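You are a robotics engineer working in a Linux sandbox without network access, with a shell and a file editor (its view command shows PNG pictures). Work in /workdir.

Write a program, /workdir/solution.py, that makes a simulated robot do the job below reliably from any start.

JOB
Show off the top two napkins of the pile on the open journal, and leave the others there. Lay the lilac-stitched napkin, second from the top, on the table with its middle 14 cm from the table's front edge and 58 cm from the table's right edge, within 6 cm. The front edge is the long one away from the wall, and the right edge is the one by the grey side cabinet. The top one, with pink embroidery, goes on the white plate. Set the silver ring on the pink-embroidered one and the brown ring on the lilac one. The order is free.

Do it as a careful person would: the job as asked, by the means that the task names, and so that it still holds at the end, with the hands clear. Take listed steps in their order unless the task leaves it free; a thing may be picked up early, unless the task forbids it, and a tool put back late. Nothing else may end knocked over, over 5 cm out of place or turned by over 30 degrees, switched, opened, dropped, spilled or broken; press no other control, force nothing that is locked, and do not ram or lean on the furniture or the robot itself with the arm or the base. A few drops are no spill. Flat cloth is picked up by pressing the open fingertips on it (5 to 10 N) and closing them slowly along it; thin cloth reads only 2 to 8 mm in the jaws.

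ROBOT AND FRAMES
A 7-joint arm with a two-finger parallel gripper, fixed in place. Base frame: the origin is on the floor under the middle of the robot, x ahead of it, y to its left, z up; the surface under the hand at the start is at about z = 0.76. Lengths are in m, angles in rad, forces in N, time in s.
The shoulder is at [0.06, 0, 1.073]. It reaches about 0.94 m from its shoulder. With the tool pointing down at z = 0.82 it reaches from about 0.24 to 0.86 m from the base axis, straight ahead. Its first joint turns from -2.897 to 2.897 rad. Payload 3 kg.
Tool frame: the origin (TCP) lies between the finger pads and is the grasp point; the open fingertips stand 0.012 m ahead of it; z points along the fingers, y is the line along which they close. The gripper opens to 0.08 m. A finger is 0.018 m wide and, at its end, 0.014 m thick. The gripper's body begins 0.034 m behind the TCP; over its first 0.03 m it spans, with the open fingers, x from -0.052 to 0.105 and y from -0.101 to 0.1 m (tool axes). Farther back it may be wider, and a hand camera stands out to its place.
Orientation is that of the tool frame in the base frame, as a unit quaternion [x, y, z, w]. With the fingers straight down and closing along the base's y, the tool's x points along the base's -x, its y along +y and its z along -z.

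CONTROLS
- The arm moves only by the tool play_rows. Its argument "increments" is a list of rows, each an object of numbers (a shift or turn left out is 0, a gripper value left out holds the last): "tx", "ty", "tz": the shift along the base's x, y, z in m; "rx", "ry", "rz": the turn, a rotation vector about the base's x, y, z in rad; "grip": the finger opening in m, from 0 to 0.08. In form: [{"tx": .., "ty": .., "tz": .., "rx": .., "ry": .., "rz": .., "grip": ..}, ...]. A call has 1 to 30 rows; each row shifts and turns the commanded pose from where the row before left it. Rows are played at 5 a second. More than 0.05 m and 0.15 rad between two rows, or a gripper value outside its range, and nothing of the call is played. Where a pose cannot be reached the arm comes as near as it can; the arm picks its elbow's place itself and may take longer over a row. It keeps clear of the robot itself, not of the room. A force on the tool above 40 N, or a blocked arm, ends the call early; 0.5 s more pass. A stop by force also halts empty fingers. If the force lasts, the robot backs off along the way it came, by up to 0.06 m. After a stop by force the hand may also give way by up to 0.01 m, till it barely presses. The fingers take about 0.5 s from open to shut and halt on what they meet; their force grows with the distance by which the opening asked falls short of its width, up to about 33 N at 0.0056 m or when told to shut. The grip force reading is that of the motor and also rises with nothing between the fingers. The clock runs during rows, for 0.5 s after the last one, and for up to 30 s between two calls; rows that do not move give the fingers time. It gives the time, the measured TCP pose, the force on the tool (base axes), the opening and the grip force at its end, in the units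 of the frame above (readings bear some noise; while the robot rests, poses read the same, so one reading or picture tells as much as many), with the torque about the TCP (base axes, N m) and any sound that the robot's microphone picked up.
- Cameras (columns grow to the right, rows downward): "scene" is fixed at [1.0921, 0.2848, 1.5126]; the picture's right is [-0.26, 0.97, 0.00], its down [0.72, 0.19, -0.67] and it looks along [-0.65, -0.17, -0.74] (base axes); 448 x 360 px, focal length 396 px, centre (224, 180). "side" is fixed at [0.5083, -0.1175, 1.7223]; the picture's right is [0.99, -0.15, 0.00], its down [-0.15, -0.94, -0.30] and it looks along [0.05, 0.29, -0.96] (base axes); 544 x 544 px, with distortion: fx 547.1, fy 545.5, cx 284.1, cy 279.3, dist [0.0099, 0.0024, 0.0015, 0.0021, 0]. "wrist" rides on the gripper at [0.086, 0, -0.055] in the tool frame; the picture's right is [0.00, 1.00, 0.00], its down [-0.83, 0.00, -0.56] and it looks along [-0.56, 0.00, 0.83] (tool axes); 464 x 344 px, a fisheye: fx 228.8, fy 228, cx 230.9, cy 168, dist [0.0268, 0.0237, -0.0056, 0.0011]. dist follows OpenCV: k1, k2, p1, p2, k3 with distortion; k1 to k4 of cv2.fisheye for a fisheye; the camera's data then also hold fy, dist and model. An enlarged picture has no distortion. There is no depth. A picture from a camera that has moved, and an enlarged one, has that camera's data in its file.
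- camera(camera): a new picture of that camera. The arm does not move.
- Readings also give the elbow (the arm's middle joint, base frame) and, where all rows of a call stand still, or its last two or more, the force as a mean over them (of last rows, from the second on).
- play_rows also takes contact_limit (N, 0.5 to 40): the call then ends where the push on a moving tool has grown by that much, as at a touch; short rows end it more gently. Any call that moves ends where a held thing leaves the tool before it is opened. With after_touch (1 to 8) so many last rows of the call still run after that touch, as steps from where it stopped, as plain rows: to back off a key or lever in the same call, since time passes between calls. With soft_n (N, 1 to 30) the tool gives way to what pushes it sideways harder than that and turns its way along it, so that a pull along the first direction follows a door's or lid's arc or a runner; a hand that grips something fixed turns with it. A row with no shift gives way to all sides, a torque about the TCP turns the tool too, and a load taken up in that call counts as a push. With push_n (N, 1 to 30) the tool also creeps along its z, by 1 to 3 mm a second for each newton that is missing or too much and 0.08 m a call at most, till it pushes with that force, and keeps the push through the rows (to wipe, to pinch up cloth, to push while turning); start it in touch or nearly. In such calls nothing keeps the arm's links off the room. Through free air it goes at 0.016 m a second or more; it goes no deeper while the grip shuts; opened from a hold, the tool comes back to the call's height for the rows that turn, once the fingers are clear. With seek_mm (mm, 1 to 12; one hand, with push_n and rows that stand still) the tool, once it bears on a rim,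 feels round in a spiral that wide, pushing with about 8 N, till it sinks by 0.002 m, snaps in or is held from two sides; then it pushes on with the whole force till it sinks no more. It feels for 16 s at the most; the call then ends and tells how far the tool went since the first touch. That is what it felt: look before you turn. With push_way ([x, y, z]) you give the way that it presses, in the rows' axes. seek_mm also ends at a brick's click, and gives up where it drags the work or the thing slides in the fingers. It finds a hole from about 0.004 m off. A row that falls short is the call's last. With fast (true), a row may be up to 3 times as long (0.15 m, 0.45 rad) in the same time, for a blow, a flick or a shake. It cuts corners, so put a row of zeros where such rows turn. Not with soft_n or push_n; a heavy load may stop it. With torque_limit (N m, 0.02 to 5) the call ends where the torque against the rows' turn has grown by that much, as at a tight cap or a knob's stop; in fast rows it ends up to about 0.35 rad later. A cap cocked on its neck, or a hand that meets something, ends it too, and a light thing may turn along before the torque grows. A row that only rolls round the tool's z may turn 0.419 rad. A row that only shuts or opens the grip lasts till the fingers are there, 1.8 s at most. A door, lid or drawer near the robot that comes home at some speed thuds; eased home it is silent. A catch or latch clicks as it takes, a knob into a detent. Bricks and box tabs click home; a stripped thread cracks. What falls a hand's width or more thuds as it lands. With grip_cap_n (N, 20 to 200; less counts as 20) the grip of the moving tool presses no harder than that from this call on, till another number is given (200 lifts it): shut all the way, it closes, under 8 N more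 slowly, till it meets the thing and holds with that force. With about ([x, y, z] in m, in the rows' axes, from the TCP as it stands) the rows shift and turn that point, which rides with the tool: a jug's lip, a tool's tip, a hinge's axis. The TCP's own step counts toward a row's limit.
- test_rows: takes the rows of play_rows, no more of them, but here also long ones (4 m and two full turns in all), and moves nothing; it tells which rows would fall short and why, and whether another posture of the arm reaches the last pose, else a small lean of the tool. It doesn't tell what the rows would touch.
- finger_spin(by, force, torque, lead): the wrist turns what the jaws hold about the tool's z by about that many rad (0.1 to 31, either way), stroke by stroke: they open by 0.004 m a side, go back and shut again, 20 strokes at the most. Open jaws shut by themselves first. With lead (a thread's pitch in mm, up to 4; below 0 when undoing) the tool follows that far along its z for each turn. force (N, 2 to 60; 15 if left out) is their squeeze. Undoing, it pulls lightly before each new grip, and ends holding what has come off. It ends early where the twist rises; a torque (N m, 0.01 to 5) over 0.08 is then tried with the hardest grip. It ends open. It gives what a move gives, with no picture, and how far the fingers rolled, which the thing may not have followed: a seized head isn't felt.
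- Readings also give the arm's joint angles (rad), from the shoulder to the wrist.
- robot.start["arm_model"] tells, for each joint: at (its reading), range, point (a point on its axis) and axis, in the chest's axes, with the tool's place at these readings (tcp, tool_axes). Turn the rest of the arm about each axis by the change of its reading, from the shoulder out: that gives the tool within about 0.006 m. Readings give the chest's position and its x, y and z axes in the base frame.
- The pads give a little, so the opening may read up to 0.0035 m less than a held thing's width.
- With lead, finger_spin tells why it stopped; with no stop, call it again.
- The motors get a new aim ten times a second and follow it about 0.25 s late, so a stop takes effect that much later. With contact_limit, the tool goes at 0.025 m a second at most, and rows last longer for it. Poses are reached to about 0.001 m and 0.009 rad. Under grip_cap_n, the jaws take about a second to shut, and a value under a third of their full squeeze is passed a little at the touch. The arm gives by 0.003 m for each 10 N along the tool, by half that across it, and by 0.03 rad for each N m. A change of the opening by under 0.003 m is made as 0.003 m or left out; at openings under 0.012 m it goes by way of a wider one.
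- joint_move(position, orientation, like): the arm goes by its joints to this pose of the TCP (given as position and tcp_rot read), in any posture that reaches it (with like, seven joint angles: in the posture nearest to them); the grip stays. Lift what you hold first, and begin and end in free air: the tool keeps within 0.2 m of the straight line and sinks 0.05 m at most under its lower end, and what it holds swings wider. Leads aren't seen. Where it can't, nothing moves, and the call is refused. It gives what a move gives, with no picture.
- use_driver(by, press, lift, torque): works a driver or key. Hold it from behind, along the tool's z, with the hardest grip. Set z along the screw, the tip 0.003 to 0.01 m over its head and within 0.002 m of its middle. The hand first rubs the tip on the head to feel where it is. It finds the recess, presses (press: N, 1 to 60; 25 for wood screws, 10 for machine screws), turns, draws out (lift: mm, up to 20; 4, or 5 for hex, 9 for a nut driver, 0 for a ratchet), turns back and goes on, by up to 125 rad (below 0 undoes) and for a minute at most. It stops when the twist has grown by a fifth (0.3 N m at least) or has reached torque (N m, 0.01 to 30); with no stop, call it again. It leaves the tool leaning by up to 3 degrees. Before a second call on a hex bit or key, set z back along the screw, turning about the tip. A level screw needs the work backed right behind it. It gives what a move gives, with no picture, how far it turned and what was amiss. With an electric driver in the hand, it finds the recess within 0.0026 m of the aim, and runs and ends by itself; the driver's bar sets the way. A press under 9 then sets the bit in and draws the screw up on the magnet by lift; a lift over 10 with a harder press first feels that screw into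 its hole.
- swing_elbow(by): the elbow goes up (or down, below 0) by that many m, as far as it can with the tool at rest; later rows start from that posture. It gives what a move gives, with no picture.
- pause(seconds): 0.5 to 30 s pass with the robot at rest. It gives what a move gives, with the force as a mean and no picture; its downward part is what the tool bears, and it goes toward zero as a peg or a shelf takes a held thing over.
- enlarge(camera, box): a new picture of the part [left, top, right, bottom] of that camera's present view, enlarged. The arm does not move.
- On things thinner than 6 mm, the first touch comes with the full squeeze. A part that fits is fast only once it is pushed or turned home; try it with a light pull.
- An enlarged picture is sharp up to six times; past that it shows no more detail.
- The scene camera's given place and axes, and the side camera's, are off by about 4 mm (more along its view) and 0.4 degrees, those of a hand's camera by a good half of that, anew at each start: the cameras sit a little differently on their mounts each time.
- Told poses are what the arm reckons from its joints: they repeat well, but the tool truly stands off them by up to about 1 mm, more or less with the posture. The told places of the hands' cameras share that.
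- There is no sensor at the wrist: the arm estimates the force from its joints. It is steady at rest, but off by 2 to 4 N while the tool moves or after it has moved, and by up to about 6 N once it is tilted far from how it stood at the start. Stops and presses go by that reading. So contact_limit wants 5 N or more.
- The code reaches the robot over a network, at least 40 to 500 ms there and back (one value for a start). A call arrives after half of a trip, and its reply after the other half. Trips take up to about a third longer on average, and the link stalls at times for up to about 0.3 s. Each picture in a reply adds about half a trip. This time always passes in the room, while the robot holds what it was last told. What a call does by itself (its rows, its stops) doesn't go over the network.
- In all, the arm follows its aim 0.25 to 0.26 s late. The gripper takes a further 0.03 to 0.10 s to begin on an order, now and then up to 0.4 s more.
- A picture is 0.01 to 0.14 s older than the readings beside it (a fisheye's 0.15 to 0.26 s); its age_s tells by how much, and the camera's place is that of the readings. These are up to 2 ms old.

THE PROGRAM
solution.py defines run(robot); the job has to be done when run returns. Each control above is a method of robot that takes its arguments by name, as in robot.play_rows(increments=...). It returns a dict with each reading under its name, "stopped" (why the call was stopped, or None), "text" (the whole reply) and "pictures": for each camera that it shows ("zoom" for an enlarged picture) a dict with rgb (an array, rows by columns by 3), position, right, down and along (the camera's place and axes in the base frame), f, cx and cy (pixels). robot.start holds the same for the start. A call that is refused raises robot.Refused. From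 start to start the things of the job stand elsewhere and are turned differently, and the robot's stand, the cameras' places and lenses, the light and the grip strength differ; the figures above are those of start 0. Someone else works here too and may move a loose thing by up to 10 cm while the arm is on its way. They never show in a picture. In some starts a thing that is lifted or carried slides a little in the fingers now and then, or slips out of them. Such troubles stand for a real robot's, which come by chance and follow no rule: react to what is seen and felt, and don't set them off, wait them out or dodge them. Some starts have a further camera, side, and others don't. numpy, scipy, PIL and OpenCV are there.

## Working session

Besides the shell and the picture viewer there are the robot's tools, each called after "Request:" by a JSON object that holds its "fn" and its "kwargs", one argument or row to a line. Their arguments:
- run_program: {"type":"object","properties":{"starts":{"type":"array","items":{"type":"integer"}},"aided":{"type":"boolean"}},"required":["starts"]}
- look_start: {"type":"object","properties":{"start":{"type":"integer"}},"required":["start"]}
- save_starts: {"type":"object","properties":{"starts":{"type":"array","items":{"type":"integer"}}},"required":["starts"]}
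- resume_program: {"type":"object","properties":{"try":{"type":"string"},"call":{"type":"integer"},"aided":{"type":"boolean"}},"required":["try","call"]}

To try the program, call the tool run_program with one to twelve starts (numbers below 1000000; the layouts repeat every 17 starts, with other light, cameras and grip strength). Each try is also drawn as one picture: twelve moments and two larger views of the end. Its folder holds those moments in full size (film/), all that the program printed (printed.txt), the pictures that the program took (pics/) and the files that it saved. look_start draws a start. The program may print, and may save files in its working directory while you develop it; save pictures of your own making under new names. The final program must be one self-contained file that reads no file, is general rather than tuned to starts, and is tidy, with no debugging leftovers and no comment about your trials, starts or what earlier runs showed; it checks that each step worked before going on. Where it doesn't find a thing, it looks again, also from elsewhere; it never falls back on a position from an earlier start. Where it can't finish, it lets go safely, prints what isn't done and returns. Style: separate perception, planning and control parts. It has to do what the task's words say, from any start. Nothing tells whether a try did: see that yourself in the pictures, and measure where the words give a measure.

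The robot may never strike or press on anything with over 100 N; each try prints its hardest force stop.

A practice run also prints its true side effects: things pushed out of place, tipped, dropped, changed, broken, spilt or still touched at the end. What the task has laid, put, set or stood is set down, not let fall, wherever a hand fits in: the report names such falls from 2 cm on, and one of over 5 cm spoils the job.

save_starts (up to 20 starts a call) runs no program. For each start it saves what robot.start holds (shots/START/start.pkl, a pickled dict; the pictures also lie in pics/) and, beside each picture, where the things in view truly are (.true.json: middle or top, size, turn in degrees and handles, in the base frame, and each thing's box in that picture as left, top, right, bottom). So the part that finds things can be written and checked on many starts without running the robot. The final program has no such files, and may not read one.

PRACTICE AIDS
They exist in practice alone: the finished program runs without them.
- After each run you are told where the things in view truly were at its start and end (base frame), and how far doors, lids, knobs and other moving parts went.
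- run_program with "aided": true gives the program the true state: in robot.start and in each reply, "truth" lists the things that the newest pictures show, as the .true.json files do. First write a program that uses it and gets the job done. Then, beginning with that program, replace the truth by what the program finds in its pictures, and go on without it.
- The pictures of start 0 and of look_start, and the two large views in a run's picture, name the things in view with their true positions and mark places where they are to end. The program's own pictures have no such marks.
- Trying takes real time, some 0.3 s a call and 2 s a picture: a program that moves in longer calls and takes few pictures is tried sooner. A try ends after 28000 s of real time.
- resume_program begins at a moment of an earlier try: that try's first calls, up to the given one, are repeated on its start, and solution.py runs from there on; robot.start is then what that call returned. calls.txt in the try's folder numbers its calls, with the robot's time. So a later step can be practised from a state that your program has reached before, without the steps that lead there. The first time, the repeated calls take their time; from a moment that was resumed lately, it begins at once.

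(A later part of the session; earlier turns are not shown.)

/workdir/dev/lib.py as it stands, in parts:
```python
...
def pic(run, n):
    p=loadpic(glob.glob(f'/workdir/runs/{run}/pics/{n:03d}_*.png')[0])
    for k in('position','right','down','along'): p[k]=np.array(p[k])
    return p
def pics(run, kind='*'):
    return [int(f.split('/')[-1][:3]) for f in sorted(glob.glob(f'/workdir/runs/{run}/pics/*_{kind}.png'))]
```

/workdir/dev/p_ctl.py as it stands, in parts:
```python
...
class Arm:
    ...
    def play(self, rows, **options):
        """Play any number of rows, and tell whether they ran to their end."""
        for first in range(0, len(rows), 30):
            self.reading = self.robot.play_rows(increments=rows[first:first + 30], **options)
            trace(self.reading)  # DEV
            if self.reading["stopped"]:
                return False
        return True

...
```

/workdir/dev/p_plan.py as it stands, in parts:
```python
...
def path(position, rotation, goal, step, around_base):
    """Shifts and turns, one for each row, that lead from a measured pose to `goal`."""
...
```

Request:
{"fn": "run_program", "kwargs": {
  "starts": [221,222,223,224,225,226,227,228,229]
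}}

```text
start 221: the program ran to its end; ended at 190 s after 145 calls; force stops 0; side effects: none; picture: runs/018_start221/film.png
truly, at the start (base frame, m): pink stitched napkin middle [0.807, 0.101, 0.791], its own corners [[0.72, 0.101, 0.783], [0.723, 0.096, 0.785], [0.726, 0.099, 0.786], [0.724, 0.102, 0.786]], 27% lying open; white plate middle [0.489, -0.034, 0.768], turned 40.0 degrees; lilac stitched napkin middle [0.834, 0.123, 0.79], its own corners [[0.842, 0.209, 0.789], [0.837, 0.207, 0.79], [0.84, 0.204, 0.791], [0.842, 0.205, 0.791]], 27% lying open; table front strip top [0.495, 0.58, 0.76], turned -90.0 degrees; napkin ring middle [0.501, 0.206, 0.774], turned 124.0 degrees; napkin ring middle [0.4, 0.208, 0.774], turned 78.0 degrees; right clip lever middle [0.714, 0.02, 0.788], turned to -1.3 degrees (shut -29.0, open 20.0); binder clip middle [0.702, 0.011, 0.78], turned -52.0 degrees
truly, at the end (base frame, m): pink stitched napkin middle [0.491, -0.025, 0.769], its own corners [[0.407, -0.025, 0.773], [0.41, -0.024, 0.777], [0.413, -0.029, 0.774], [0.413, -0.022, 0.782]], 25% lying open; white plate middle [0.489, -0.034, 0.768], turned 40.0 degrees; lilac stitched napkin middle [0.479, 0.388, 0.765], its own corners [[0.507, 0.391, 0.76], [0.502, 0.393, 0.76], [0.458, 0.403, 0.761], [0.422, 0.429, 0.76]], 24% lying open; table front strip top [0.495, 0.58, 0.76], turned -90.0 degrees; napkin ring middle [0.496, -0.037, 0.782], turned 95.0 degrees; napkin ring middle [0.488, 0.384, 0.778], turned 88.0 degrees; yellow stitched napkin middle [0.866, 0.082, 0.788], its own corners [[0.834, 0.002, 0.783], [0.839, 0.003, 0.785], [0.837, 0.007, 0.786], [0.834, 0.006, 0.786]], 27% lying open; green stitched napkin middle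 [0.879, 0.16, 0.786], its own corners [[0.904, 0.243, 0.783], [0.899, 0.242, 0.785], [0.901, 0.238, 0.786], [0.904, 0.238, 0.786]], 27% lying open; art journal middle [0.87, 0.116, 0.775], turned -90.0 degrees; right clip lever middle [0.715, 0.021, 0.788], turned to -1.3 degrees (shut -29.0, open 20.0); blue stitched napkin middle [0.917, 0.094, 0.785], its own corners [[1.001, 0.069, 0.783], [0.999, 0.074, 0.785], [0.995, 0.072, 0.786], [0.996, 0.069, 0.786]], 27% lying open; stained plastic board middle [0.878, 0.079, 0.767], turned -90.0 degrees; binder clip middle [0.703, 0.011, 0.78], turned -52.0 degrees; glass work board middle [0.916, 0.201, 0.764], turned -90.0 degrees; napkin box lid middle [0.851, 0.344, 0.808], turned to -0.0 degrees (shut 0.0, open 150.0); clear napkin box middle [0.855, 0.345, 0.795], turned -76.0 degrees
truly, parts that move: right clip lever turns from -29 (shut) to 20 (open) degrees: -1.3 at the start, -1.3 to -0.7 on the way, -1.3 at the end; napkin box lid turns from 0 (shut) to 150 (open) degrees: -0 at the start, -0 to -0 on the way, -0 at the end; journal cover turns from 180 (shut) to 0 (open) degrees: -0 at the start, -0 to -0 on the way, -0 at the end; left clip lever turns from -29 (shut) to 20 (open) degrees: -1.4 at the start, -1.4 to -1.4 on the way, -1.4 at the end
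Done: both napkins lie in their places under their rings.

start 222: the program ran to its end; ended at 262 s after 183 calls; force stops 1, the hardest at 40 N; side effects: none; picture: runs/018_start222/film.png
truly, at the start (base frame, m): pink stitched napkin middle [0.707, 0.151, 0.791], its own corners [[0.62, 0.151, 0.783], [0.623, 0.147, 0.785], [0.626, 0.149, 0.786], [0.624, 0.152, 0.786]], 27% lying open; white plate middle [0.396, 0.027, 0.768], turned -130.0 degrees; lilac stitched napkin middle [0.734, 0.173, 0.79], its own corners [[0.741, 0.259, 0.789], [0.737, 0.257, 0.79], [0.74, 0.254, 0.791], [0.742, 0.255, 0.791]], 27% lying open; table front strip top [0.395, 0.63, 0.76], turned -90.0 degrees; napkin ring middle [0.349, 0.549, 0.774], turned 116.0 degrees; napkin ring middle [0.311, 0.347, 0.774], turned 83.0 degrees; right clip lever middle [0.614, 0.07, 0.788], turned to -1.3 degrees (shut -29.0, open 20.0); binder clip middle [0.602, 0.061, 0.78], turned -52.0 degrees; yellow stitched napkin middle [0.765, 0.132, 0.788], its own corners [[0.733, 0.052, 0.783], [0.738, 0.053, 0.785], [0.736, 0.056, 0.786], [0.734, 0.056, 0.786]], 27% lying open; stained plastic board middle [0.777, 0.129, 0.767], turned -90.0 degrees
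truly, at the end (base frame, m): pink stitched napkin middle [0.4, 0.028, 0.77], its own corners [[0.405, -0.056, 0.775], [0.407, -0.052, 0.776], [0.402, -0.049, 0.781], [0.399, -0.049, 0.785]], 26% lying open; white plate middle [0.396, 0.027, 0.768], turned -130.0 degrees; lilac stitched napkin middle [0.388, 0.426, 0.763], its own corners [[0.384, 0.439, 0.76], [0.348, 0.446, 0.762], [0.325, 0.474, 0.761], [0.326, 0.477, 0.761]], 25% lying open; table front strip top [0.395, 0.63, 0.76], turned -90.0 degrees; napkin ring middle [0.398, 0.031, 0.782], turned 59.0 degrees; napkin ring middle [0.394, 0.426, 0.777], turned 80.0 degrees; yellow stitched napkin middle [0.766, 0.132, 0.788], its own corners [[0.734, 0.052, 0.783], [0.739, 0.053, 0.785], [0.737, 0.057, 0.786], [0.735, 0.056, 0.786]], 27% lying open; green stitched napkin middle [0.779, 0.21, 0.786], its own corners [[0.804, 0.293, 0.783], [0.798, 0.292, 0.785], [0.801, 0.288, 0.786], [0.804, 0.288, 0.786]], 27% lying open; art journal middle [0.77, 0.166, 0.775], turned -90.0 degrees; blue stitched napkin middle [0.817, 0.144, 0.785], its own corners [[0.901, 0.119, 0.783], [0.899, 0.124, 0.785], [0.895, 0.122, 0.786], [0.896, 0.119, 0.786]], 27% lying open; stained plastic board middle [0.778, 0.13, 0.767], turned -90.0 degrees; right clip lever middle [0.615, 0.07, 0.788], turned to -1.3 degrees (shut -29.0, open 20.0); glass work board middle [0.816, 0.251, 0.764], turned -90.0 degrees; binder clip middle [0.603, 0.061, 0.78], turned -52.0 degrees; napkin box lid middle [0.751, 0.394, 0.808], turned to -0.0 degrees (shut 0.0, open 150.0); journal cover middle [0.771, 0.375, 0.776], turned to -0.0 degrees (shut 180.0, open 0.0)
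truly, parts that move: right clip lever turns from -29 (shut) to 20 (open) degrees: -1.3 at the start, -1.3 to -0.7 on the way, -1.3 at the end; napkin box lid turns from 0 (shut) to 150 (open) degrees: -0 at the start, -0 to -0 on the way, -0 at the end; journal cover turns from 180 (shut) to 0 (open) degrees: -0 at the start, -0 to -0 on the way, -0 at the end; left clip lever turns from -29 (shut) to 20 (open) degrees: -1.4 at the start, -1.4 to -1.4 on the way, -1.4 at the end
Done: both napkins lie in their places under their rings.

start 223: the program ran to its end; ended at 205 s after 170 calls; force stops 0; side effects: none; picture: runs/018_start223/film.png
truly, at the start (base frame, m): pink stitched napkin middle [0.757, 0.151, 0.791], its own corners [[0.67, 0.151, 0.783], [0.673, 0.147, 0.785], [0.676, 0.149, 0.786], [0.674, 0.152, 0.786]], 27% lying open; white plate middle [0.413, -0.016, 0.768], turned -38.0 degrees; lilac stitched napkin middle [0.784, 0.173, 0.79], its own corners [[0.791, 0.259, 0.789], [0.787, 0.257, 0.79], [0.79, 0.254, 0.791], [0.792, 0.255, 0.791]], 27% lying open; table front strip top [0.445, 0.63, 0.76], turned -90.0 degrees; napkin ring middle [0.356, 0.295, 0.774], turned -173.0 degrees; napkin ring middle [0.528, 0.39, 0.774], turned 143.0 degrees; left clip lever middle [0.662, 0.448, 0.788], turned to -1.4 degrees (shut -29.0, open 20.0); binder clip middle [0.649, 0.456, 0.78], turned -123.0 degrees; right clip lever middle [0.664, 0.07, 0.788], turned to -1.3 degrees (shut -29.0, open 20.0); binder clip middle [0.652, 0.061, 0.78], turned -52.0 degrees; napkin box lid middle [0.8, 0.394, 0.808], turned to -0.0 degrees (shut 0.0, open 150.0); red stitched napkin middle [0.804, 0.395, 0.786], its own corners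 [[0.73, 0.44, 0.786], [0.729, 0.436, 0.786], [0.734, 0.437, 0.788], [0.734, 0.44, 0.788]], 27% lying open; clear napkin box middle [0.804, 0.395, 0.795], turned -76.0 degrees; journal cover middle [0.82, 0.375, 0.776], turned to -0.0 degrees (shut 180.0, open 0.0)
truly, at the end (base frame, m): pink stitched napkin middle [0.421, -0.043, 0.772], its own corners [[0.39, -0.119, 0.784], [0.394, -0.115, 0.783], [0.396, -0.108, 0.789], [0.395, -0.104, 0.792]], 23% lying open; white plate middle [0.413, -0.016, 0.768], turned -38.0 degrees; lilac stitched napkin middle [0.451, 0.428, 0.765], its own corners [[0.416, 0.434, 0.761], [0.409, 0.444, 0.761], [0.393, 0.485, 0.761], [0.395, 0.486, 0.761]], 25% lying open; table front strip top [0.445, 0.63, 0.76], turned -90.0 degrees; napkin ring middle [0.424, -0.018, 0.782], turned 139.0 degrees; napkin ring middle [0.454, 0.426, 0.78], turned 149.0 degrees; yellow stitched napkin middle [0.816, 0.132, 0.788], its own corners [[0.784, 0.052, 0.783], [0.789, 0.053, 0.785], [0.787, 0.056, 0.786], [0.784, 0.056, 0.786]], 27% lying open; green stitched napkin middle [0.829, 0.209, 0.786], its own corners [[0.854, 0.293, 0.783], [0.849, 0.291, 0.785], [0.851, 0.288, 0.786], [0.854, 0.288, 0.786]], 27% lying open; art journal middle [0.82, 0.166, 0.775], turned -90.0 degrees; blue stitched napkin middle [0.867, 0.144, 0.785], its own corners [[0.95, 0.119, 0.783], [0.949, 0.124, 0.785], [0.945, 0.122, 0.786], [0.945, 0.119, 0.786]], 27% lying open; stained plastic board middle [0.827, 0.13, 0.767], turned -90.0 degrees; right clip lever middle [0.665, 0.07, 0.788], turned to -1.3 degrees (shut -29.0, open 20.0); glass work board middle [0.866, 0.251, 0.764], turned -90.0 degrees; binder clip middle [0.653, 0.061, 0.78], turned -52.0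 degrees; napkin box lid middle [0.8, 0.394, 0.808], turned to -0.0 degrees (shut 0.0, open 150.0); journal cover middle [0.82, 0.375, 0.776], turned to -0.0 degrees (shut 180.0, open 0.0)
truly, parts that move: left clip lever turns from -29 (shut) to 20 (open) degrees: -1.4 at the start, -1.4 to -1.4 on the way, -1.4 at the end; right clip lever turns from -29 (shut) to 20 (open) degrees: -1.3 at the start, -1.3 to -0.7 on the way, -1.3 at the end; napkin box lid turns from 0 (shut) to 150 (open) degrees: -0 at the start, -0 to -0 on the way, -0 at the end; journal cover turns from 180 (shut) to 0 (open) degrees: -0 at the start, -0 to -0 on the way, -0 at the end
Done: both napkins lie in their places under their rings.

start 224: the program ran to its end; ended at 179 s after 145 calls; force stops 0; side effects: none; picture: runs/018_start224/film.png
truly, at the start (base frame, m): pink stitched napkin middle [0.707, 0.101, 0.791], its own corners [[0.62, 0.101, 0.783], [0.623, 0.097, 0.785], [0.626, 0.099, 0.786], [0.624, 0.102, 0.786]], 27% lying open; white plate middle [0.402, -0.023, 0.768], turned -79.0 degrees; lilac stitched napkin middle [0.734, 0.123, 0.79], its own corners [[0.741, 0.209, 0.789], [0.737, 0.207, 0.79], [0.74, 0.204, 0.791], [0.742, 0.205, 0.791]], 27% lying open; table front strip top [0.395, 0.58, 0.76], turned -90.0 degrees; napkin ring middle [0.385, 0.171, 0.774], turned 169.0 degrees; napkin ring middle [0.511, 0.248, 0.774], turned 73.0 degrees; right clip lever middle [0.614, 0.02, 0.788], turned to -1.3 degrees (shut -29.0, open 20.0); binder clip middle [0.602, 0.011, 0.78], turned -52.0 degrees; yellow stitched napkin middle [0.765, 0.082, 0.788], its own corners [[0.733, 0.002, 0.783], [0.738, 0.003, 0.785], [0.736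, 0.006, 0.786], [0.734, 0.006, 0.786]], 27% lying open; art journal middle [0.769, 0.116, 0.775], turned -90.0 degrees; stained plastic board middle [0.777, 0.079, 0.767], turned -90.0 degrees; green stitched napkin middle [0.779, 0.16, 0.786], its own corners [[0.804, 0.243, 0.783], [0.798, 0.242, 0.785], [0.801, 0.238, 0.786], [0.804, 0.238, 0.786]], 27% lying open
truly, at the end (base frame, m): pink stitched napkin middle [0.402, -0.021, 0.769], its own corners [[0.384, -0.096, 0.779], [0.378, -0.097, 0.78], [0.379, -0.095, 0.779], [0.378, -0.095, 0.781]], 26% lying open; white plate middle [0.402, -0.023, 0.768], turned -79.0 degrees; lilac stitched napkin middle [0.396, 0.382, 0.765], its own corners [[0.384, 0.381, 0.76], [0.374, 0.383, 0.76], [0.353, 0.394, 0.761], [0.347, 0.422, 0.76]], 24% lying open; table front strip top [0.395, 0.58, 0.76], turned -90.0 degrees; napkin ring middle [0.405, -0.015, 0.782], turned 138.0 degrees; napkin ring middle [0.396, 0.381, 0.781], turned 94.0 degrees; yellow stitched napkin middle [0.769, 0.076, 0.788], its own corners [[0.739, -0.005, 0.783], [0.744, -0.004, 0.785], [0.742, 0.0, 0.786], [0.739, 0.0, 0.786]], 27% lying open; green stitched napkin middle [0.78, 0.154, 0.786], its own corners [[0.802, 0.238, 0.783], [0.798, 0.237, 0.785], [0.8, 0.233, 0.786], [0.803, 0.234, 0.786]], 27% lying open; art journal middle [0.772, 0.11, 0.775], turned -88.0 degrees; blue stitched napkin middle [0.82, 0.089, 0.785], its own corners [[0.904, 0.067, 0.783], [0.902, 0.072, 0.785], [0.899, 0.069, 0.786], [0.899, 0.067, 0.786]], 27% lying open; stained plastic board middle [0.777, 0.079, 0.767], turned -90.0 degrees; right clip lever middle [0.62, 0.01, 0.788], turned to -1.3 degrees (shut -29.0, open 20.0); glass work board middle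 [0.816, 0.201, 0.764], turned -90.0 degrees; binder clip middle [0.608, 0.001, 0.78], turned -50.0 degrees; napkin box lid middle [0.75, 0.342, 0.808], turned to -0.0 degrees (shut 0.0, open 150.0); journal cover middle [0.767, 0.319, 0.776], turned to -0.0 degrees (shut 180.0, open 0.0)
truly, parts that move: right clip lever turns from -29 (shut) to 20 (open) degrees: -1.3 at the start, -1.3 to -0.7 on the way, -1.3 at the end; napkin box lid turns from 0 (shut) to 150 (open) degrees: -0 at the start, -0 to -0 on the way, -0 at the end; journal cover turns from 180 (shut) to 0 (open) degrees: -0 at the start, -0 to -0 on the way, -0 at the end; left clip lever turns from -29 (shut) to 20 (open) degrees: -1.4 at the start, -1.4 to -1.4 on the way, -1.4 at the end
Done: both napkins lie in their places under their rings.

start 225: the program ran to its end; ended at 231 s after 146 calls; force stops 0; side effects: none; picture: runs/018_start225/film.png
truly, at the start (base frame, m): pink stitched napkin middle [0.757, 0.101, 0.791], its own corners [[0.67, 0.101, 0.783], [0.673, 0.096, 0.785], [0.676, 0.099, 0.786], [0.674, 0.102, 0.786]], 27% lying open; white plate middle [0.474, -0.117, 0.768], turned -105.0 degrees; lilac stitched napkin middle [0.784, 0.123, 0.79], its own corners [[0.792, 0.209, 0.789], [0.787, 0.207, 0.79], [0.79, 0.204, 0.791], [0.792, 0.205, 0.791]], 27% lying open; table front strip top [0.445, 0.58, 0.76], turned -90.0 degrees; napkin ring middle [0.563, 0.2, 0.774], turned 89.0 degrees; napkin ring middle [0.45, 0.237, 0.774], turned -158.0 degrees; right clip lever middle [0.664, 0.02, 0.788], turned to -1.3 degrees (shut -29.0, open 20.0); binder clip middle [0.652, 0.011, 0.78], turned -52.0 degrees; left clip lever middle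 [0.662, 0.398, 0.788], turned to -1.4 degrees (shut -29.0, open 20.0); binder clip middle [0.649, 0.406, 0.78], turned -123.0 degrees; yellow stitched napkin middle [0.815, 0.082, 0.788], its own corners [[0.783, 0.001, 0.783], [0.788, 0.002, 0.785], [0.786, 0.006, 0.786], [0.784, 0.006, 0.786]], 27% lying open; green stitched napkin middle [0.829, 0.16, 0.786], its own corners [[0.854, 0.243, 0.783], [0.848, 0.241, 0.785], [0.851, 0.238, 0.786], [0.854, 0.238, 0.786]], 27% lying open; art journal middle [0.819, 0.116, 0.775], turned -90.0 degrees; napkin box lid middle [0.8, 0.343, 0.808], turned to -0.0 degrees (shut 0.0, open 150.0); clear napkin box middle [0.804, 0.344, 0.795], turned -76.0 degrees; red stitched napkin middle [0.804, 0.345, 0.786], its own corners [[0.73, 0.389, 0.786], [0.73, 0.386, 0.786], [0.734, 0.387, 0.788], [0.734, 0.39, 0.788]], 27% lying open
truly, at the end (base frame, m): pink stitched napkin middle [0.463, -0.137, 0.772], its own corners [[0.383, -0.117, 0.776], [0.385, -0.119, 0.776], [0.387, -0.119, 0.787], [0.39, -0.116, 0.793]], 24% lying open; white plate middle [0.474, -0.117, 0.768], turned -105.0 degrees; lilac stitched napkin middle [0.433, 0.374, 0.765], its own corners [[0.456, 0.387, 0.76], [0.438, 0.377, 0.761], [0.402, 0.386, 0.761], [0.387, 0.398, 0.761]], 24% lying open; table front strip top [0.445, 0.58, 0.76], turned -90.0 degrees; napkin ring middle [0.47, -0.121, 0.782], turned 50.0 degrees; napkin ring middle [0.439, 0.373, 0.778], turned 174.0 degrees; yellow stitched napkin middle [0.815, 0.086, 0.788], its own corners [[0.783, 0.006, 0.783], [0.788, 0.007, 0.785], [0.786, 0.011, 0.786], [0.783, 0.01, 0.786]], 27% lying open; green stitched napkin middle [0.829, 0.163, 0.786], its own corners [[0.855, 0.246, 0.783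], [0.85, 0.245, 0.785], [0.852, 0.241, 0.786], [0.855, 0.241, 0.786]], 27% lying open; art journal middle [0.82, 0.12, 0.775], turned -90.0 degrees; blue stitched napkin middle [0.867, 0.097, 0.785], its own corners [[0.95, 0.071, 0.783], [0.949, 0.077, 0.785], [0.945, 0.074, 0.786], [0.945, 0.072, 0.786]], 27% lying open; stained plastic board middle [0.827, 0.08, 0.767], turned -90.0 degrees; right clip lever middle [0.664, 0.025, 0.788], turned to -1.3 degrees (shut -29.0, open 20.0); glass work board middle [0.866, 0.201, 0.764], turned -90.0 degrees; binder clip middle [0.652, 0.016, 0.78], turned -52.0 degrees; napkin box lid middle [0.802, 0.347, 0.808], turned to -0.0 degrees (shut 0.0, open 150.0); journal cover middle [0.822, 0.329, 0.776], turned to -0.0 degrees (shut 180.0, open 0.0)
truly, parts that move: right clip lever turns from -29 (shut) to 20 (open) degrees: -1.3 at the start, -1.3 to -0.7 on the way, -1.3 at the end; left clip lever turns from -29 (shut) to 20 (open) degrees: -1.4 at the start, -1.4 to -1.4 on the way, -1.4 at the end; napkin box lid turns from 0 (shut) to 150 (open) degrees: -0 at the start, -0 to -0 on the way, -0 at the end; journal cover turns from 180 (shut) to 0 (open) degrees: -0 at the start, -0 to -0 on the way, -0 at the end
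Done: both napkins lie in their places under their rings.

start 226: the program ran to its end; ended at 250 s after 186 calls; force stops 0; side effects: none; picture: runs/018_start226/film.png
truly, at the start (base frame, m): pink stitched napkin middle [0.707, 0.201, 0.791], its own corners [[0.62, 0.201, 0.783], [0.623, 0.197, 0.785], [0.626, 0.199, 0.786], [0.624, 0.202, 0.786]], 27% lying open; white plate middle [0.4, 0.041, 0.768], turned 130.0 degrees; lilac stitched napkin middle [0.734, 0.223, 0.79], its own corners [[0.742, 0.309, 0.789], [0.737, 0.307, 0.79], [0.74, 0.304, 0.791], [0.742, 0.305, 0.791]], 27% lying open; table front strip top [0.395, 0.68, 0.76], turned -90.0 degrees; napkin ring middle [0.446, 0.305, 0.774], turned 116.0 degrees; napkin ring middle [0.376, 0.518, 0.774], turned 2.0 degrees; right clip lever middle [0.614, 0.12, 0.788], turned to -1.3 degrees (shut -29.0, open 20.0); binder clip middle [0.602, 0.111, 0.78], turned -52.0 degrees; left clip lever middle [0.612, 0.498, 0.788], turned to -1.4 degrees (shut -29.0, open 20.0); binder clip middle [0.599, 0.506, 0.78], turned -123.0 degrees; yellow stitched napkin middle [0.765, 0.182, 0.788], its own corners [[0.733, 0.102, 0.783], [0.738, 0.102, 0.785], [0.736, 0.106, 0.786], [0.734, 0.106, 0.786]], 27% lying open; art journal middle [0.769, 0.216, 0.775], turned -90.0 degrees; green stitched napkin middle [0.779, 0.26, 0.786], its own corners [[0.804, 0.343, 0.783], [0.798, 0.342, 0.785], [0.801, 0.338, 0.786], [0.804, 0.338, 0.786]], 27% lying open; stained plastic board middle [0.777, 0.179, 0.767], turned -90.0 degrees; napkin box lid middle [0.75, 0.443, 0.808], turned to -0.0 degrees (shut 0.0, open 150.0)
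truly, at the end (base frame, m): pink stitched napkin middle [0.405, 0.047, 0.769], its own corners [[0.389, -0.035, 0.772], [0.387, -0.033, 0.773], [0.391, -0.029, 0.773], [0.387, -0.03, 0.782]], 26% lying open; white plate middle [0.4, 0.041, 0.768], turned 130.0 degrees; lilac stitched napkin middle [0.389, 0.475, 0.764], its own corners [[0.39, 0.476, 0.76], [0.355, 0.477, 0.76], [0.32, 0.515, 0.761], [0.321, 0.518, 0.761]], 25% lying open; table front strip top [0.395, 0.68, 0.76], turned -90.0 degrees; napkin ring middle [0.409, 0.045, 0.782], turned 84.0 degrees; napkin ring middle [0.394, 0.477, 0.777], turned 2.0 degrees; yellow stitched napkin middle [0.765, 0.183, 0.788], its own corners [[0.733, 0.102, 0.783], [0.739, 0.103, 0.785], [0.736, 0.107, 0.786], [0.734, 0.107, 0.786]], 27% lying open; green stitched napkin middle [0.779, 0.26, 0.786], its own corners [[0.804, 0.343, 0.783], [0.799, 0.342, 0.785], [0.801, 0.338, 0.786], [0.804, 0.338, 0.786]], 27% lying open; art journal middle [0.77, 0.217, 0.775], turned -90.0 degrees; blue stitched napkin middle [0.817, 0.194, 0.785], its own corners [[0.9, 0.169, 0.783], [0.899, 0.174, 0.785], [0.895, 0.172, 0.786], [0.895, 0.169, 0.786]], 27% lying open; stained plastic board middle [0.777, 0.18, 0.767], turned -90.0 degrees; right clip lever middle [0.614, 0.121, 0.788], turned to -1.3 degrees (shut -29.0, open 20.0); glass work board middle [0.816, 0.301, 0.764], turned -90.0 degrees; binder clip middle [0.602, 0.112, 0.78], turned -52.0 degrees; napkin box lid middle [0.751, 0.444, 0.808], turned to -0.0 degrees (shut 0.0, open 150.0); journal cover middle [0.771, 0.425, 0.776], turned to -0.0 degrees (shut 180.0, open 0.0)
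truly, parts that move: right clip lever turns from -29 (shut) to 20 (open) degrees: -1.3 at the start, -1.3 to -0.7 on the way, -1.3 at the end; left clip lever turns from -29 (shut) to 20 (open) degrees: -1.4 at the start, -1.4 to -1.4 on the way, -1.4 at the end; napkin box lid turns from 0 (shut) to 150 (open) degrees: -0 at the start, -0 to -0 on the way, -0 at the end; journal cover turns from 180 (shut) to 0 (open) degrees: -0 at the start, -0 to -0 on the way, -0 at the end
Done: both napkins lie in their places under their rings.

start 227: the program ran to its end; ended at 215 s after 157 calls; force stops 0; side effects: none; picture: runs/018_start227/film.png
truly, at the start (base frame, m): pink stitched napkin middle [0.757, 0.101, 0.791], its own corners [[0.67, 0.101, 0.783], [0.673, 0.096, 0.785], [0.676, 0.099, 0.786], [0.674, 0.102, 0.786]], 27% lying open; white plate middle [0.42, 0.16, 0.768], turned -60.0 degrees; lilac stitched napkin middle [0.784, 0.123, 0.79], its own corners [[0.792, 0.209, 0.789], [0.787, 0.207, 0.79], [0.79, 0.204, 0.791], [0.792, 0.205, 0.791]], 27% lying open; table front strip top [0.445, 0.58, 0.76], turned -90.0 degrees; napkin ring middle [0.549, 0.368, 0.774], turned 12.0 degrees; napkin ring middle [0.394, 0.526, 0.774], turned -60.0 degrees
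truly, at the end (base frame, m): pink stitched napkin middle [0.426, 0.158, 0.77], its own corners [[0.36, 0.108, 0.773], [0.363, 0.109, 0.775], [0.363, 0.112, 0.783], [0.362, 0.115, 0.784]], 25% lying open; white plate middle [0.42, 0.16, 0.768], turned -60.0 degrees; lilac stitched napkin middle [0.435, 0.382, 0.765], its own corners [[0.472, 0.388, 0.76], [0.463, 0.383, 0.76], [0.438, 0.39, 0.761], [0.418, 0.391, 0.76]], 22% lying open; table front strip top [0.445, 0.58, 0.76], turned -90.0 degrees; napkin ring middle [0.431, 0.162, 0.783], turned -7.0 degrees; napkin ring middle [0.444, 0.375, 0.777], turned -74.0 degrees; yellow stitched napkin middle [0.815, 0.082, 0.788], its own corners [[0.783, 0.002, 0.783], [0.789, 0.002, 0.785], [0.787, 0.006, 0.786], [0.784, 0.006, 0.786]], 27% lying open; green stitched napkin middle [0.829, 0.16, 0.786], its own corners [[0.854, 0.243, 0.783], [0.849, 0.242, 0.785], [0.851, 0.238, 0.786], [0.854, 0.238, 0.786]], 27% lying open; art journal middle [0.82, 0.116, 0.775], turned -90.0 degrees; blue stitched napkin middle [0.867, 0.093, 0.785], its own corners [[0.95, 0.069, 0.783], [0.949, 0.074, 0.785], [0.945, 0.071, 0.786], [0.945, 0.069, 0.786]], 27% lying open; stained plastic board middle [0.827, 0.079, 0.767], turned -90.0 degrees; right clip lever middle [0.664, 0.02, 0.788], turned to -1.3 degrees (shut -29.0, open 20.0); glass work board middle [0.866, 0.201, 0.764], turned -90.0 degrees; binder clip middle [0.652, 0.011, 0.78], turned -52.0 degrees; napkin box lid middle [0.8, 0.344, 0.808], turned to -0.0 degrees (shut 0.0, open 150.0); journal cover middle [0.82, 0.325, 0.776], turned to -0.0 degrees (shut 180.0, open 0.0)
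truly, parts that move: right clip lever turns from -29 (shut) to 20 (open) degrees: -1.3 at the start, -1.3 to -0.7 on the way, -1.3 at the end; napkin box lid turns from 0 (shut) to 150 (open) degrees: -0 at the start, -0 to -0 on the way, -0 at the end; journal cover turns from 180 (shut) to 0 (open) degrees: -0 at the start, -0 to -0 on the way, -0 at the end; left clip lever turns from -29 (shut) to 20 (open) degrees: -1.4 at the start, -1.4 to -1.4 on the way, -1.4 at the end
Done: both napkins lie in their places under their rings.

start 228: the program ran to its end; ended at 323 s after 228 calls; force stops 0; side effects: napkin yellow was pushed out of place; picture: runs/018_start228/film.png
truly, at the start (base frame, m): pink stitched napkin middle [0.757, 0.101, 0.791], its own corners [[0.67, 0.101, 0.783], [0.673, 0.097, 0.785], [0.676, 0.099, 0.786], [0.674, 0.102, 0.786]], 27% lying open; white plate middle [0.483, -0.124, 0.768], turned 95.0 degrees; lilac stitched napkin middle [0.784, 0.123, 0.79], its own corners [[0.791, 0.209, 0.789], [0.787, 0.207, 0.79], [0.79, 0.204, 0.791], [0.792, 0.205, 0.791]], 27% lying open; table front strip top [0.445, 0.58, 0.76], turned -90.0 degrees; napkin ring middle [0.487, 0.103, 0.774], turned -122.0 degrees; napkin ring middle [0.476, 0.323, 0.774], turned 159.0 degrees; right clip lever middle [0.664, 0.02, 0.788], turned to -1.3 degrees (shut -29.0, open 20.0); binder clip middle [0.652, 0.011, 0.78], turned -52.0 degrees; yellow stitched napkin middle [0.815, 0.082, 0.788], its own corners [[0.783, 0.002, 0.783], [0.788, 0.003, 0.785], [0.786, 0.006, 0.786], [0.784, 0.006, 0.786]], 27% lying open; stained plastic board middle [0.827, 0.079, 0.767], turned -90.0 degrees; art journal middle [0.819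, 0.116, 0.775], turned -90.0 degrees
truly, at the end (base frame, m): pink stitched napkin middle [0.482, -0.132, 0.77], its own corners [[0.4, -0.119, 0.776], [0.401, -0.123, 0.776], [0.405, -0.12, 0.783], [0.404, -0.118, 0.783]], 26% lying open; white plate middle [0.483, -0.124, 0.768], turned 95.0 degrees; lilac stitched napkin middle [0.451, 0.372, 0.769], its own corners [[0.453, 0.381, 0.763], [0.412, 0.38, 0.765], [0.403, 0.388, 0.764], [0.384, 0.417, 0.769]], 25% lying open; table front strip top [0.445, 0.58, 0.76], turned -90.0 degrees; napkin ring middle [0.485, -0.129, 0.783], turned -153.0 degrees; napkin ring middle [0.462, 0.376, 0.78], turned 146.0 degrees; green stitched napkin middle [0.83, 0.158, 0.786], its own corners [[0.854, 0.242, 0.783], [0.849, 0.241, 0.785], [0.851, 0.237, 0.786], [0.854, 0.237, 0.786]], 27% lying open; art journal middle [0.821, 0.115, 0.775], turned -90.0 degrees; blue stitched napkin middle [0.868, 0.093, 0.785], its own corners [[0.952, 0.068, 0.783], [0.95, 0.074, 0.785], [0.946, 0.071, 0.786], [0.947, 0.069, 0.786]], 27% lying open; stained plastic board middle [0.827, 0.079, 0.767], turned -90.0 degrees; right clip lever middle [0.666, 0.018, 0.788], turned to -1.3 degrees (shut -29.0, open 20.0); glass work board middle [0.866, 0.201, 0.764], turned -90.0 degrees; binder clip middle [0.654, 0.009, 0.78], turned -52.0 degrees; napkin box lid middle [0.8, 0.343, 0.808], turned to -0.0 degrees (shut 0.0, open 150.0); journal cover middle [0.82, 0.324, 0.776], turned to -0.0 degrees (shut 180.0, open 0.0); clear napkin box middle [0.805, 0.344, 0.795], turned -76.0 degrees
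truly, parts that move: right clip lever turns from -29 (shut) to 20 (open) degrees: -1.3 at the start, -1.3 to -0.7 on the way, -1.3 at the end; napkin box lid turns from 0 (shut) to 150 (open) degrees: -0 at the start, -0 to -0 on the way, -0 at the end; journal cover turns from 180 (shut) to 0 (open) degrees: -0 at the start, -0 to -0 on the way, -0 at the end; left clip lever turns from -29 (shut) to 20 (open) degrees: -1.4 at the start, -1.4 to -1.4 on the way, -1.4 at the end
Not done: not seen on the pile: yellow

start 229: the program ran to its end; ended at 244 s after 169 calls; force stops 0; side effects: none; picture: runs/018_start229/film.png
truly, at the start (base frame, m): pink stitched napkin middle [0.64, 0.43, 0.791], its own corners [[0.58, 0.368, 0.783], [0.584, 0.367, 0.785], [0.584, 0.371, 0.786], [0.581, 0.372, 0.786]], 27% lying open; white plate middle [0.547, 0.051, 0.768], turned -36.0 degrees; lilac stitched napkin middle [0.644, 0.465, 0.79], its own corners [[0.588, 0.531, 0.789], [0.587, 0.526, 0.79], [0.591, 0.526, 0.791], [0.592, 0.528, 0.791]], 27% lying open; table front strip top [0.081, 0.548, 0.76], turned -45.0 degrees; napkin ring middle [0.372, 0.311, 0.774], turned -144.0 degrees; napkin ring middle [0.251, 0.493, 0.774], turned 27.0 degrees; right clip lever middle [0.632, 0.307, 0.788], turned to -1.3 degrees (shut -29.0, open 20.0); binder clip middle [0.63, 0.292, 0.78], turned -7.0 degrees
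truly, at the end (base frame, m): pink stitched napkin middle [0.548, 0.037, 0.771], its own corners [[0.466, 0.023, 0.775], [0.47, 0.021, 0.775], [0.472, 0.025, 0.782], [0.472, 0.019, 0.791]], 22% lying open; white plate middle [0.547, 0.051, 0.768], turned -36.0 degrees; lilac stitched napkin middle [0.196, 0.409, 0.764], its own corners [[0.189, 0.408, 0.761], [0.161, 0.404, 0.761], [0.119, 0.432, 0.761], [0.128, 0.431, 0.768]], 25% lying open; table front strip top [0.081, 0.548, 0.76], turned -45.0 degrees; napkin ring middle [0.555, 0.048, 0.782], turned 176.0 degrees; napkin ring middle [0.216, 0.405, 0.776], turned 25.0 degrees; yellow stitched napkin middle [0.692, 0.461, 0.788], its own corners [[0.726, 0.381, 0.783], [0.729, 0.385, 0.785], [0.725, 0.387, 0.786], [0.723, 0.385, 0.786]], 27% lying open; green stitched napkin middle [0.648, 0.525, 0.786], its own corners [[0.607, 0.602, 0.783], [0.605, 0.597, 0.785], [0.609, 0.596, 0.786], [0.611, 0.599, 0.786]], 27% lying open; art journal middle [0.672, 0.488, 0.775], turned -46.0 degrees; blue stitched napkin middle [0.721, 0.505, 0.785], its own corners [[0.798, 0.546, 0.783], [0.793, 0.548, 0.785], [0.792, 0.544, 0.786], [0.794, 0.542, 0.786]], 27% lying open; stained plastic board middle [0.705, 0.465, 0.767], turned -45.0 degrees; right clip lever middle [0.628, 0.311, 0.788], turned to -1.3 degrees (shut -29.0, open 20.0); glass work board middle [0.647, 0.578, 0.764], turned -45.0 degrees; binder clip middle [0.626, 0.296, 0.78], turned -8.0 degrees; napkin box lid middle [0.499, 0.637, 0.808], turned to -0.0 degrees (shut 0.0, open 150.0); journal cover middle [0.526, 0.638, 0.776], turned to -0.0 degrees (shut 180.0, open 0.0)
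truly, parts that move: right clip lever turns from -29 (shut) to 20 (open) degrees: -1.3 at the start, -1.3 to -0.7 on the way, -1.3 at the end; napkin box lid turns from 0 (shut) to 150 (open) degrees: -0 at the start, -0 to -0 on the way, -0 at the end; journal cover turns from 180 (shut) to 0 (open) degrees: -0 at the start, -0 to -0 on the way, -0 at the end; left clip lever turns from -29 (shut) to 20 (open) degrees: -1.4 at the start, -1.4 to -1.4 on the way, -1.4 at the end
Done: both napkins lie in their places under their rings.
```

View /workdir/runs/018_start228/film.png

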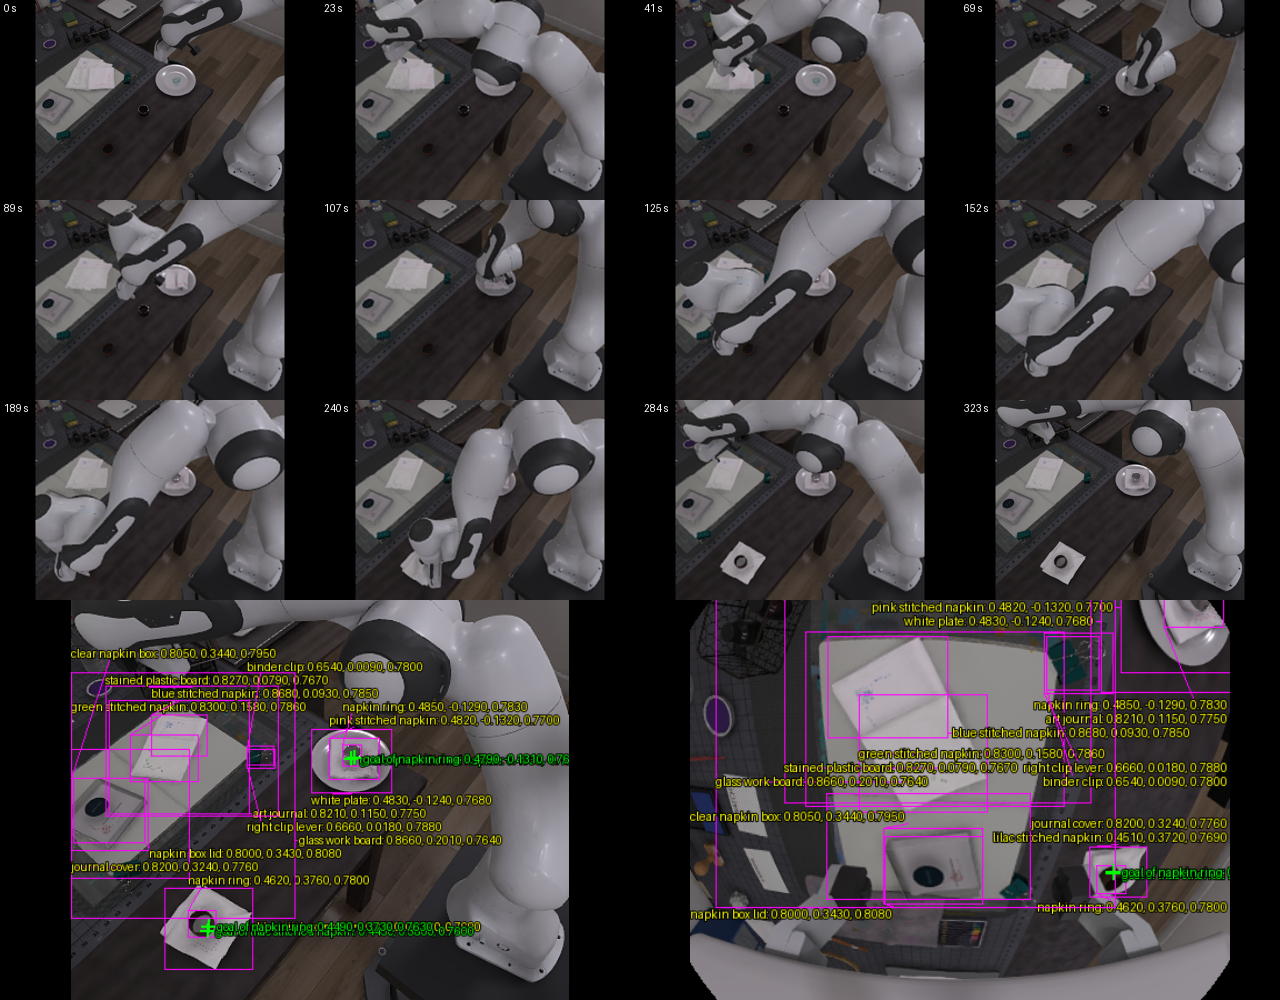

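```bash
cd /workdir; cat runs/018_start228/calls.txt | tr '\n' ';' | sed 's/play_rows/p/g; s/ s / /g'; echo; python3 - <<'E'
import sys; sys.path.insert(0,'dev')
from lib import *
r='018_start228'
for n in pics(r):
    if n==0: continue
    p=pic(r,n); print(n, p.get('model','zoom'), p['position'].round(3), p['rgb'].shape[:2], end=' | ')
E
```

```text
1 1.9 p;2 2.8 p;3 2.9 camera;4 5.0 p;5 5.9 p;6 6.0 camera;7 8.2 p;8 9.0 p;9 9.2 camera;10 11.5 p;11 13.4 joint_move;12 14.3 p;13 14.4 camera;14 23.1 p;15 24.9 joint_move;16 25.7 p;17 25.8 camera;18 26.0 enlarge;19 29.2 p;20 30.1 p;21 30.2 camera;22 31.4 p;23 32.2 p;24 32.4 camera;25 32.6 enlarge;26 36.2 p;27 37.1 p;28 37.2 camera;29 37.5 enlarge;30 40.6 p;31 41.5 p;32 41.6 camera;33 41.8 enlarge;34 42.8 p;35 44.0 p;36 44.8 p;37 45.0 camera;38 47.5 p;39 57.0 p;40 57.8 p;41 59.5 p;42 61.3 p;43 64.2 p;44 65.0 p;45 65.1 camera;46 66.5 p;47 69.4 p;48 70.8 p;49 77.8 p;50 79.1 p;51 80.1 p;52 81.4 p;53 82.2 p;54 82.3 camera;55 82.5 enlarge;56 83.7 p;57 84.6 p;58 84.7 camera;59 87.5 p;60 89.0 p;61 89.2 camera;62 89.4 enlarge;63 90.6 p;64 91.9 p;65 92.7 p;66 92.8 camera;67 95.4 p;68 97.1 p;69 98.4 p;70 101.0 p;71 106.8 p;72 108.5 p;73 109.7 p;74 110.8 p;75 111.8 p;76 112.6 p;77 112.8 camera;78 113.0 enlarge;79 114.2 p;80 115.0 p;81 115.2 camera;82 117.8 p;83 118.6 p;84 118.7 camera;85 119.0 enlarge;86 122.6 p;87 123.5 p;88 123.6 camera;89 123.8 enlarge;90 125.1 p;91 125.9 p;92 126.0 camera;93 126.2 enlarge;94 127.5 p;95 128.7 p;96 129.6 p;97 129.7 camera;98 132.2 p;99 133.8 p;100 134.8 p;101 136.4 p;102 141.5 p;103 143.2 p;104 144.4 p;105 145.4 p;106 147.5 p;107 148.3 p;108 148.5 camera;109 148.7 enlarge;110 152.3 p;111 153.2 p;112 153.3 camera;113 153.5 enlarge;114 156.9 p;115 157.8 p;116 158.0 camera;117 158.2 enlarge;118 159.8 p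;119 161.8 p;120 162.7 p;121 162.8 camera;122 165.3 p;123 179.9 p;124 180.7 p;125 182.4 p;126 184.2 p;127 188.1 p;128 189.5 p;129 192.3 p;130 194.5 p;131 196.2 p;132 197.4 p;133 198.5 p;134 199.7 p;135 200.6 p;136 200.7 camera;137 200.9 enlarge;138 204.1 p;139 204.9 p;140 205.1 camera;141 205.3 enlarge;142 209.2 p;143 210.0 p;144 210.2 camera;145 210.4 enlarge;146 213.4 p;147 214.2 p;148 214.3 camera;149 214.6 enlarge;150 215.5 p;151 216.7 p;152 217.6 p;153 217.7 camera;154 220.1 p;155 226.1 p;156 226.9 p;157 228.7 p;158 230.5 p;159 233.8 p;160 235.0 p;161 237.9 p;162 240.4 p;163 241.9 p;164 243.1 p;165 244.2 p;166 245.4 p;167 246.2 p;168 246.4 camera;169 246.6 enlarge;170 249.0 p;171 250.6 p;172 250.7 camera;173 250.9 enlarge;174 252.3 p;175 253.6 p;176 254.4 p;177 254.6 camera;178 257.1 p;179 258.8 p;180 260.1 p;181 262.1 p;182 267.9 p;183 269.6 p;184 270.8 p;185 271.9 p;186 272.9 p;187 273.7 p;188 273.9 camera;189 274.1 enlarge;190 277.6 p;191 278.4 p;192 278.6 camera;193 278.8 enlarge;194 279.9 p;195 280.8 p;196 280.9 camera;197 283.7 p;198 284.5 p;199 284.6 camera;200 284.9 enlarge;201 287.8 p;202 288.7 p;203 288.8 camera;204 289.0 enlarge;205 293.0 p;206 293.9 p;207 294.0 camera;208 296.3 p;209 297.1 p;210 297.2 camera;211 299.4 p;212 300.2 p;213 300.3 camera;214 302.4 p;215 304.5 joint_move;216 305.4 p;217 305.5 camera;218 313.7 p;219 315.4 joint_move;220 316.2 p;221 316.4 camera;222 316.6 enlarge;223 319.5 p;224 320.4 p;225 320.5 camera;226 320.7 enlarge;227 321.7 p;228 322.5 p;
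3 fisheye [ 0.344 -0.164  1.251] (344, 464) | 7 fisheye [0.383 0.057 1.252] (344, 464) | 10 fisheye [0.27  0.25  1.252] (344, 464) | 15 fisheye [0.06  0.326 1.25 ] (344, 464) | 20 fisheye [0.686 0.089 1.014] (344, 464) | 21 zoom [0.686 0.089 1.014] (464, 464) | 25 fisheye [ 0.408 -0.103  1.014] (344, 464) | 28 fisheye [ 0.409 -0.102  1.013] (344, 464) | 29 zoom [ 0.409 -0.102  1.013] (464, 464) | 33 fisheye [0.677 0.07  0.944] (344, 464) | 34 zoom [0.677 0.07  0.944] (464, 464) | 38 fisheye [0.64  0.102 0.945] (344, 464) | 39 zoom [0.64  0.102 0.945] (464, 464) | 43 fisheye [0.606 0.099 0.875] (344, 464) | 54 fisheye [ 0.452 -0.114  1.018] (344, 464) | 65 fisheye [ 0.415 -0.104  1.014] (344, 464) | 66 zoom [ 0.415 -0.104  1.014] (464, 464) | 70 fisheye [ 0.409 -0.103  1.013] (344, 464) | 74 fisheye [0.415 0.085 1.014] (344, 464) | 75 zoom [0.415 0.085 1.014] (464, 464) | 79 fisheye [0.404 0.083 0.868] (344, 464) | 94 fisheye [ 0.409 -0.107  1.014] (344, 464) | 95 zoom [ 0.409 -0.107  1.014] (464, 464) | 98 fisheye [ 0.406 -0.101  1.012] (344, 464) | 102 fisheye [0.685 0.089 1.013] (344, 464) | 103 zoom [0.685 0.089 1.013] (464, 464) | 106 fisheye [0.395 0.322 1.013] (344, 464) | 107 zoom [0.395 0.322 1.013] (464, 464) | 111 fisheye [0.414 0.274 1.014] (344, 464) | 112 zoom [0.414 0.274 1.014] (464, 464) | 116 fisheye [0.409 0.269 0.868] (344, 464) | 129 fisheye [0.707 0.107 1.013] (344, 464) | 130 zoom [0.707 0.107 1.013] (464, 464) | 134 fisheye [0.394 0.323 1.013] (344, 464) | 135 zoom [0.394 0.323 1.013] (464, 464) | 138 fisheye [ 0.772 -0.024  0.945] (344, 464) | 139 zoom [ 0.772 -0.024  0.945] (464, 464) | 144 fisheye [ 0.76  -0.061  0.875] (344, 464) | 162 fisheye [0.399 0.327 1.013] (344, 464) | 163 zoom [0.399 0.327 1.013] (464, 464) | 166 fisheye [0.717 0.073 1.014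] (344, 464) | 167 zoom [0.717 0.073 1.014] (464, 464) | 170 fisheye [0.395 0.323 1.013] (344, 464) | 171 zoom [0.395 0.323 1.013] (464, 464) | 175 fisheye [0.67  0.124 0.945] (344, 464) | 176 zoom [0.67  0.124 0.945] (464, 464) | 180 fisheye [0.635 0.126 0.875] (344, 464) | 197 fisheye [0.4   0.327 1.014] (344, 464) | 198 zoom [0.4   0.327 1.014] (464, 464) | 201 fisheye [0.443 0.185 1.013] (344, 464) | 202 zoom [0.443 0.185 1.013] (464, 464) | 207 fisheye [0.455 0.157 0.868] (344, 464) | 219 fisheye [0.404 0.319 1.013] (344, 464) | 220 zoom [0.404 0.319 1.013] (464, 464) | 223 fisheye [ 0.41  -0.108  1.014] (344, 464) | 224 zoom [ 0.41  -0.108  1.014] (464, 464) | 227 fisheye [ 0.408 -0.101  1.013] (344, 464) | 231 fisheye [0.708 0.106 1.013] (344, 464) | 232 zoom [0.708 0.106 1.013] (464, 464) | 235 fisheye [0.794 0.039 1.094] (344, 464) | 236 zoom [0.794 0.039 1.094] (464, 464) | 239 fisheye [ 0.344 -0.163  1.251] (344, 464) | 242 fisheye [0.382 0.056 1.25 ] (344, 464) | 246 fisheye [0.27  0.25  1.252] (344, 464) | 250 fisheye [0.06  0.326 1.249] (344, 464) | 255 fisheye [0.709 0.106 1.013] (344, 464) | 256 zoom [0.709 0.106 1.013] (464, 464) | 259 fisheye [0.794 0.039 1.093] (344, 464) | 260 zoom [0.794 0.039 1.093] (464, 464) | 
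```

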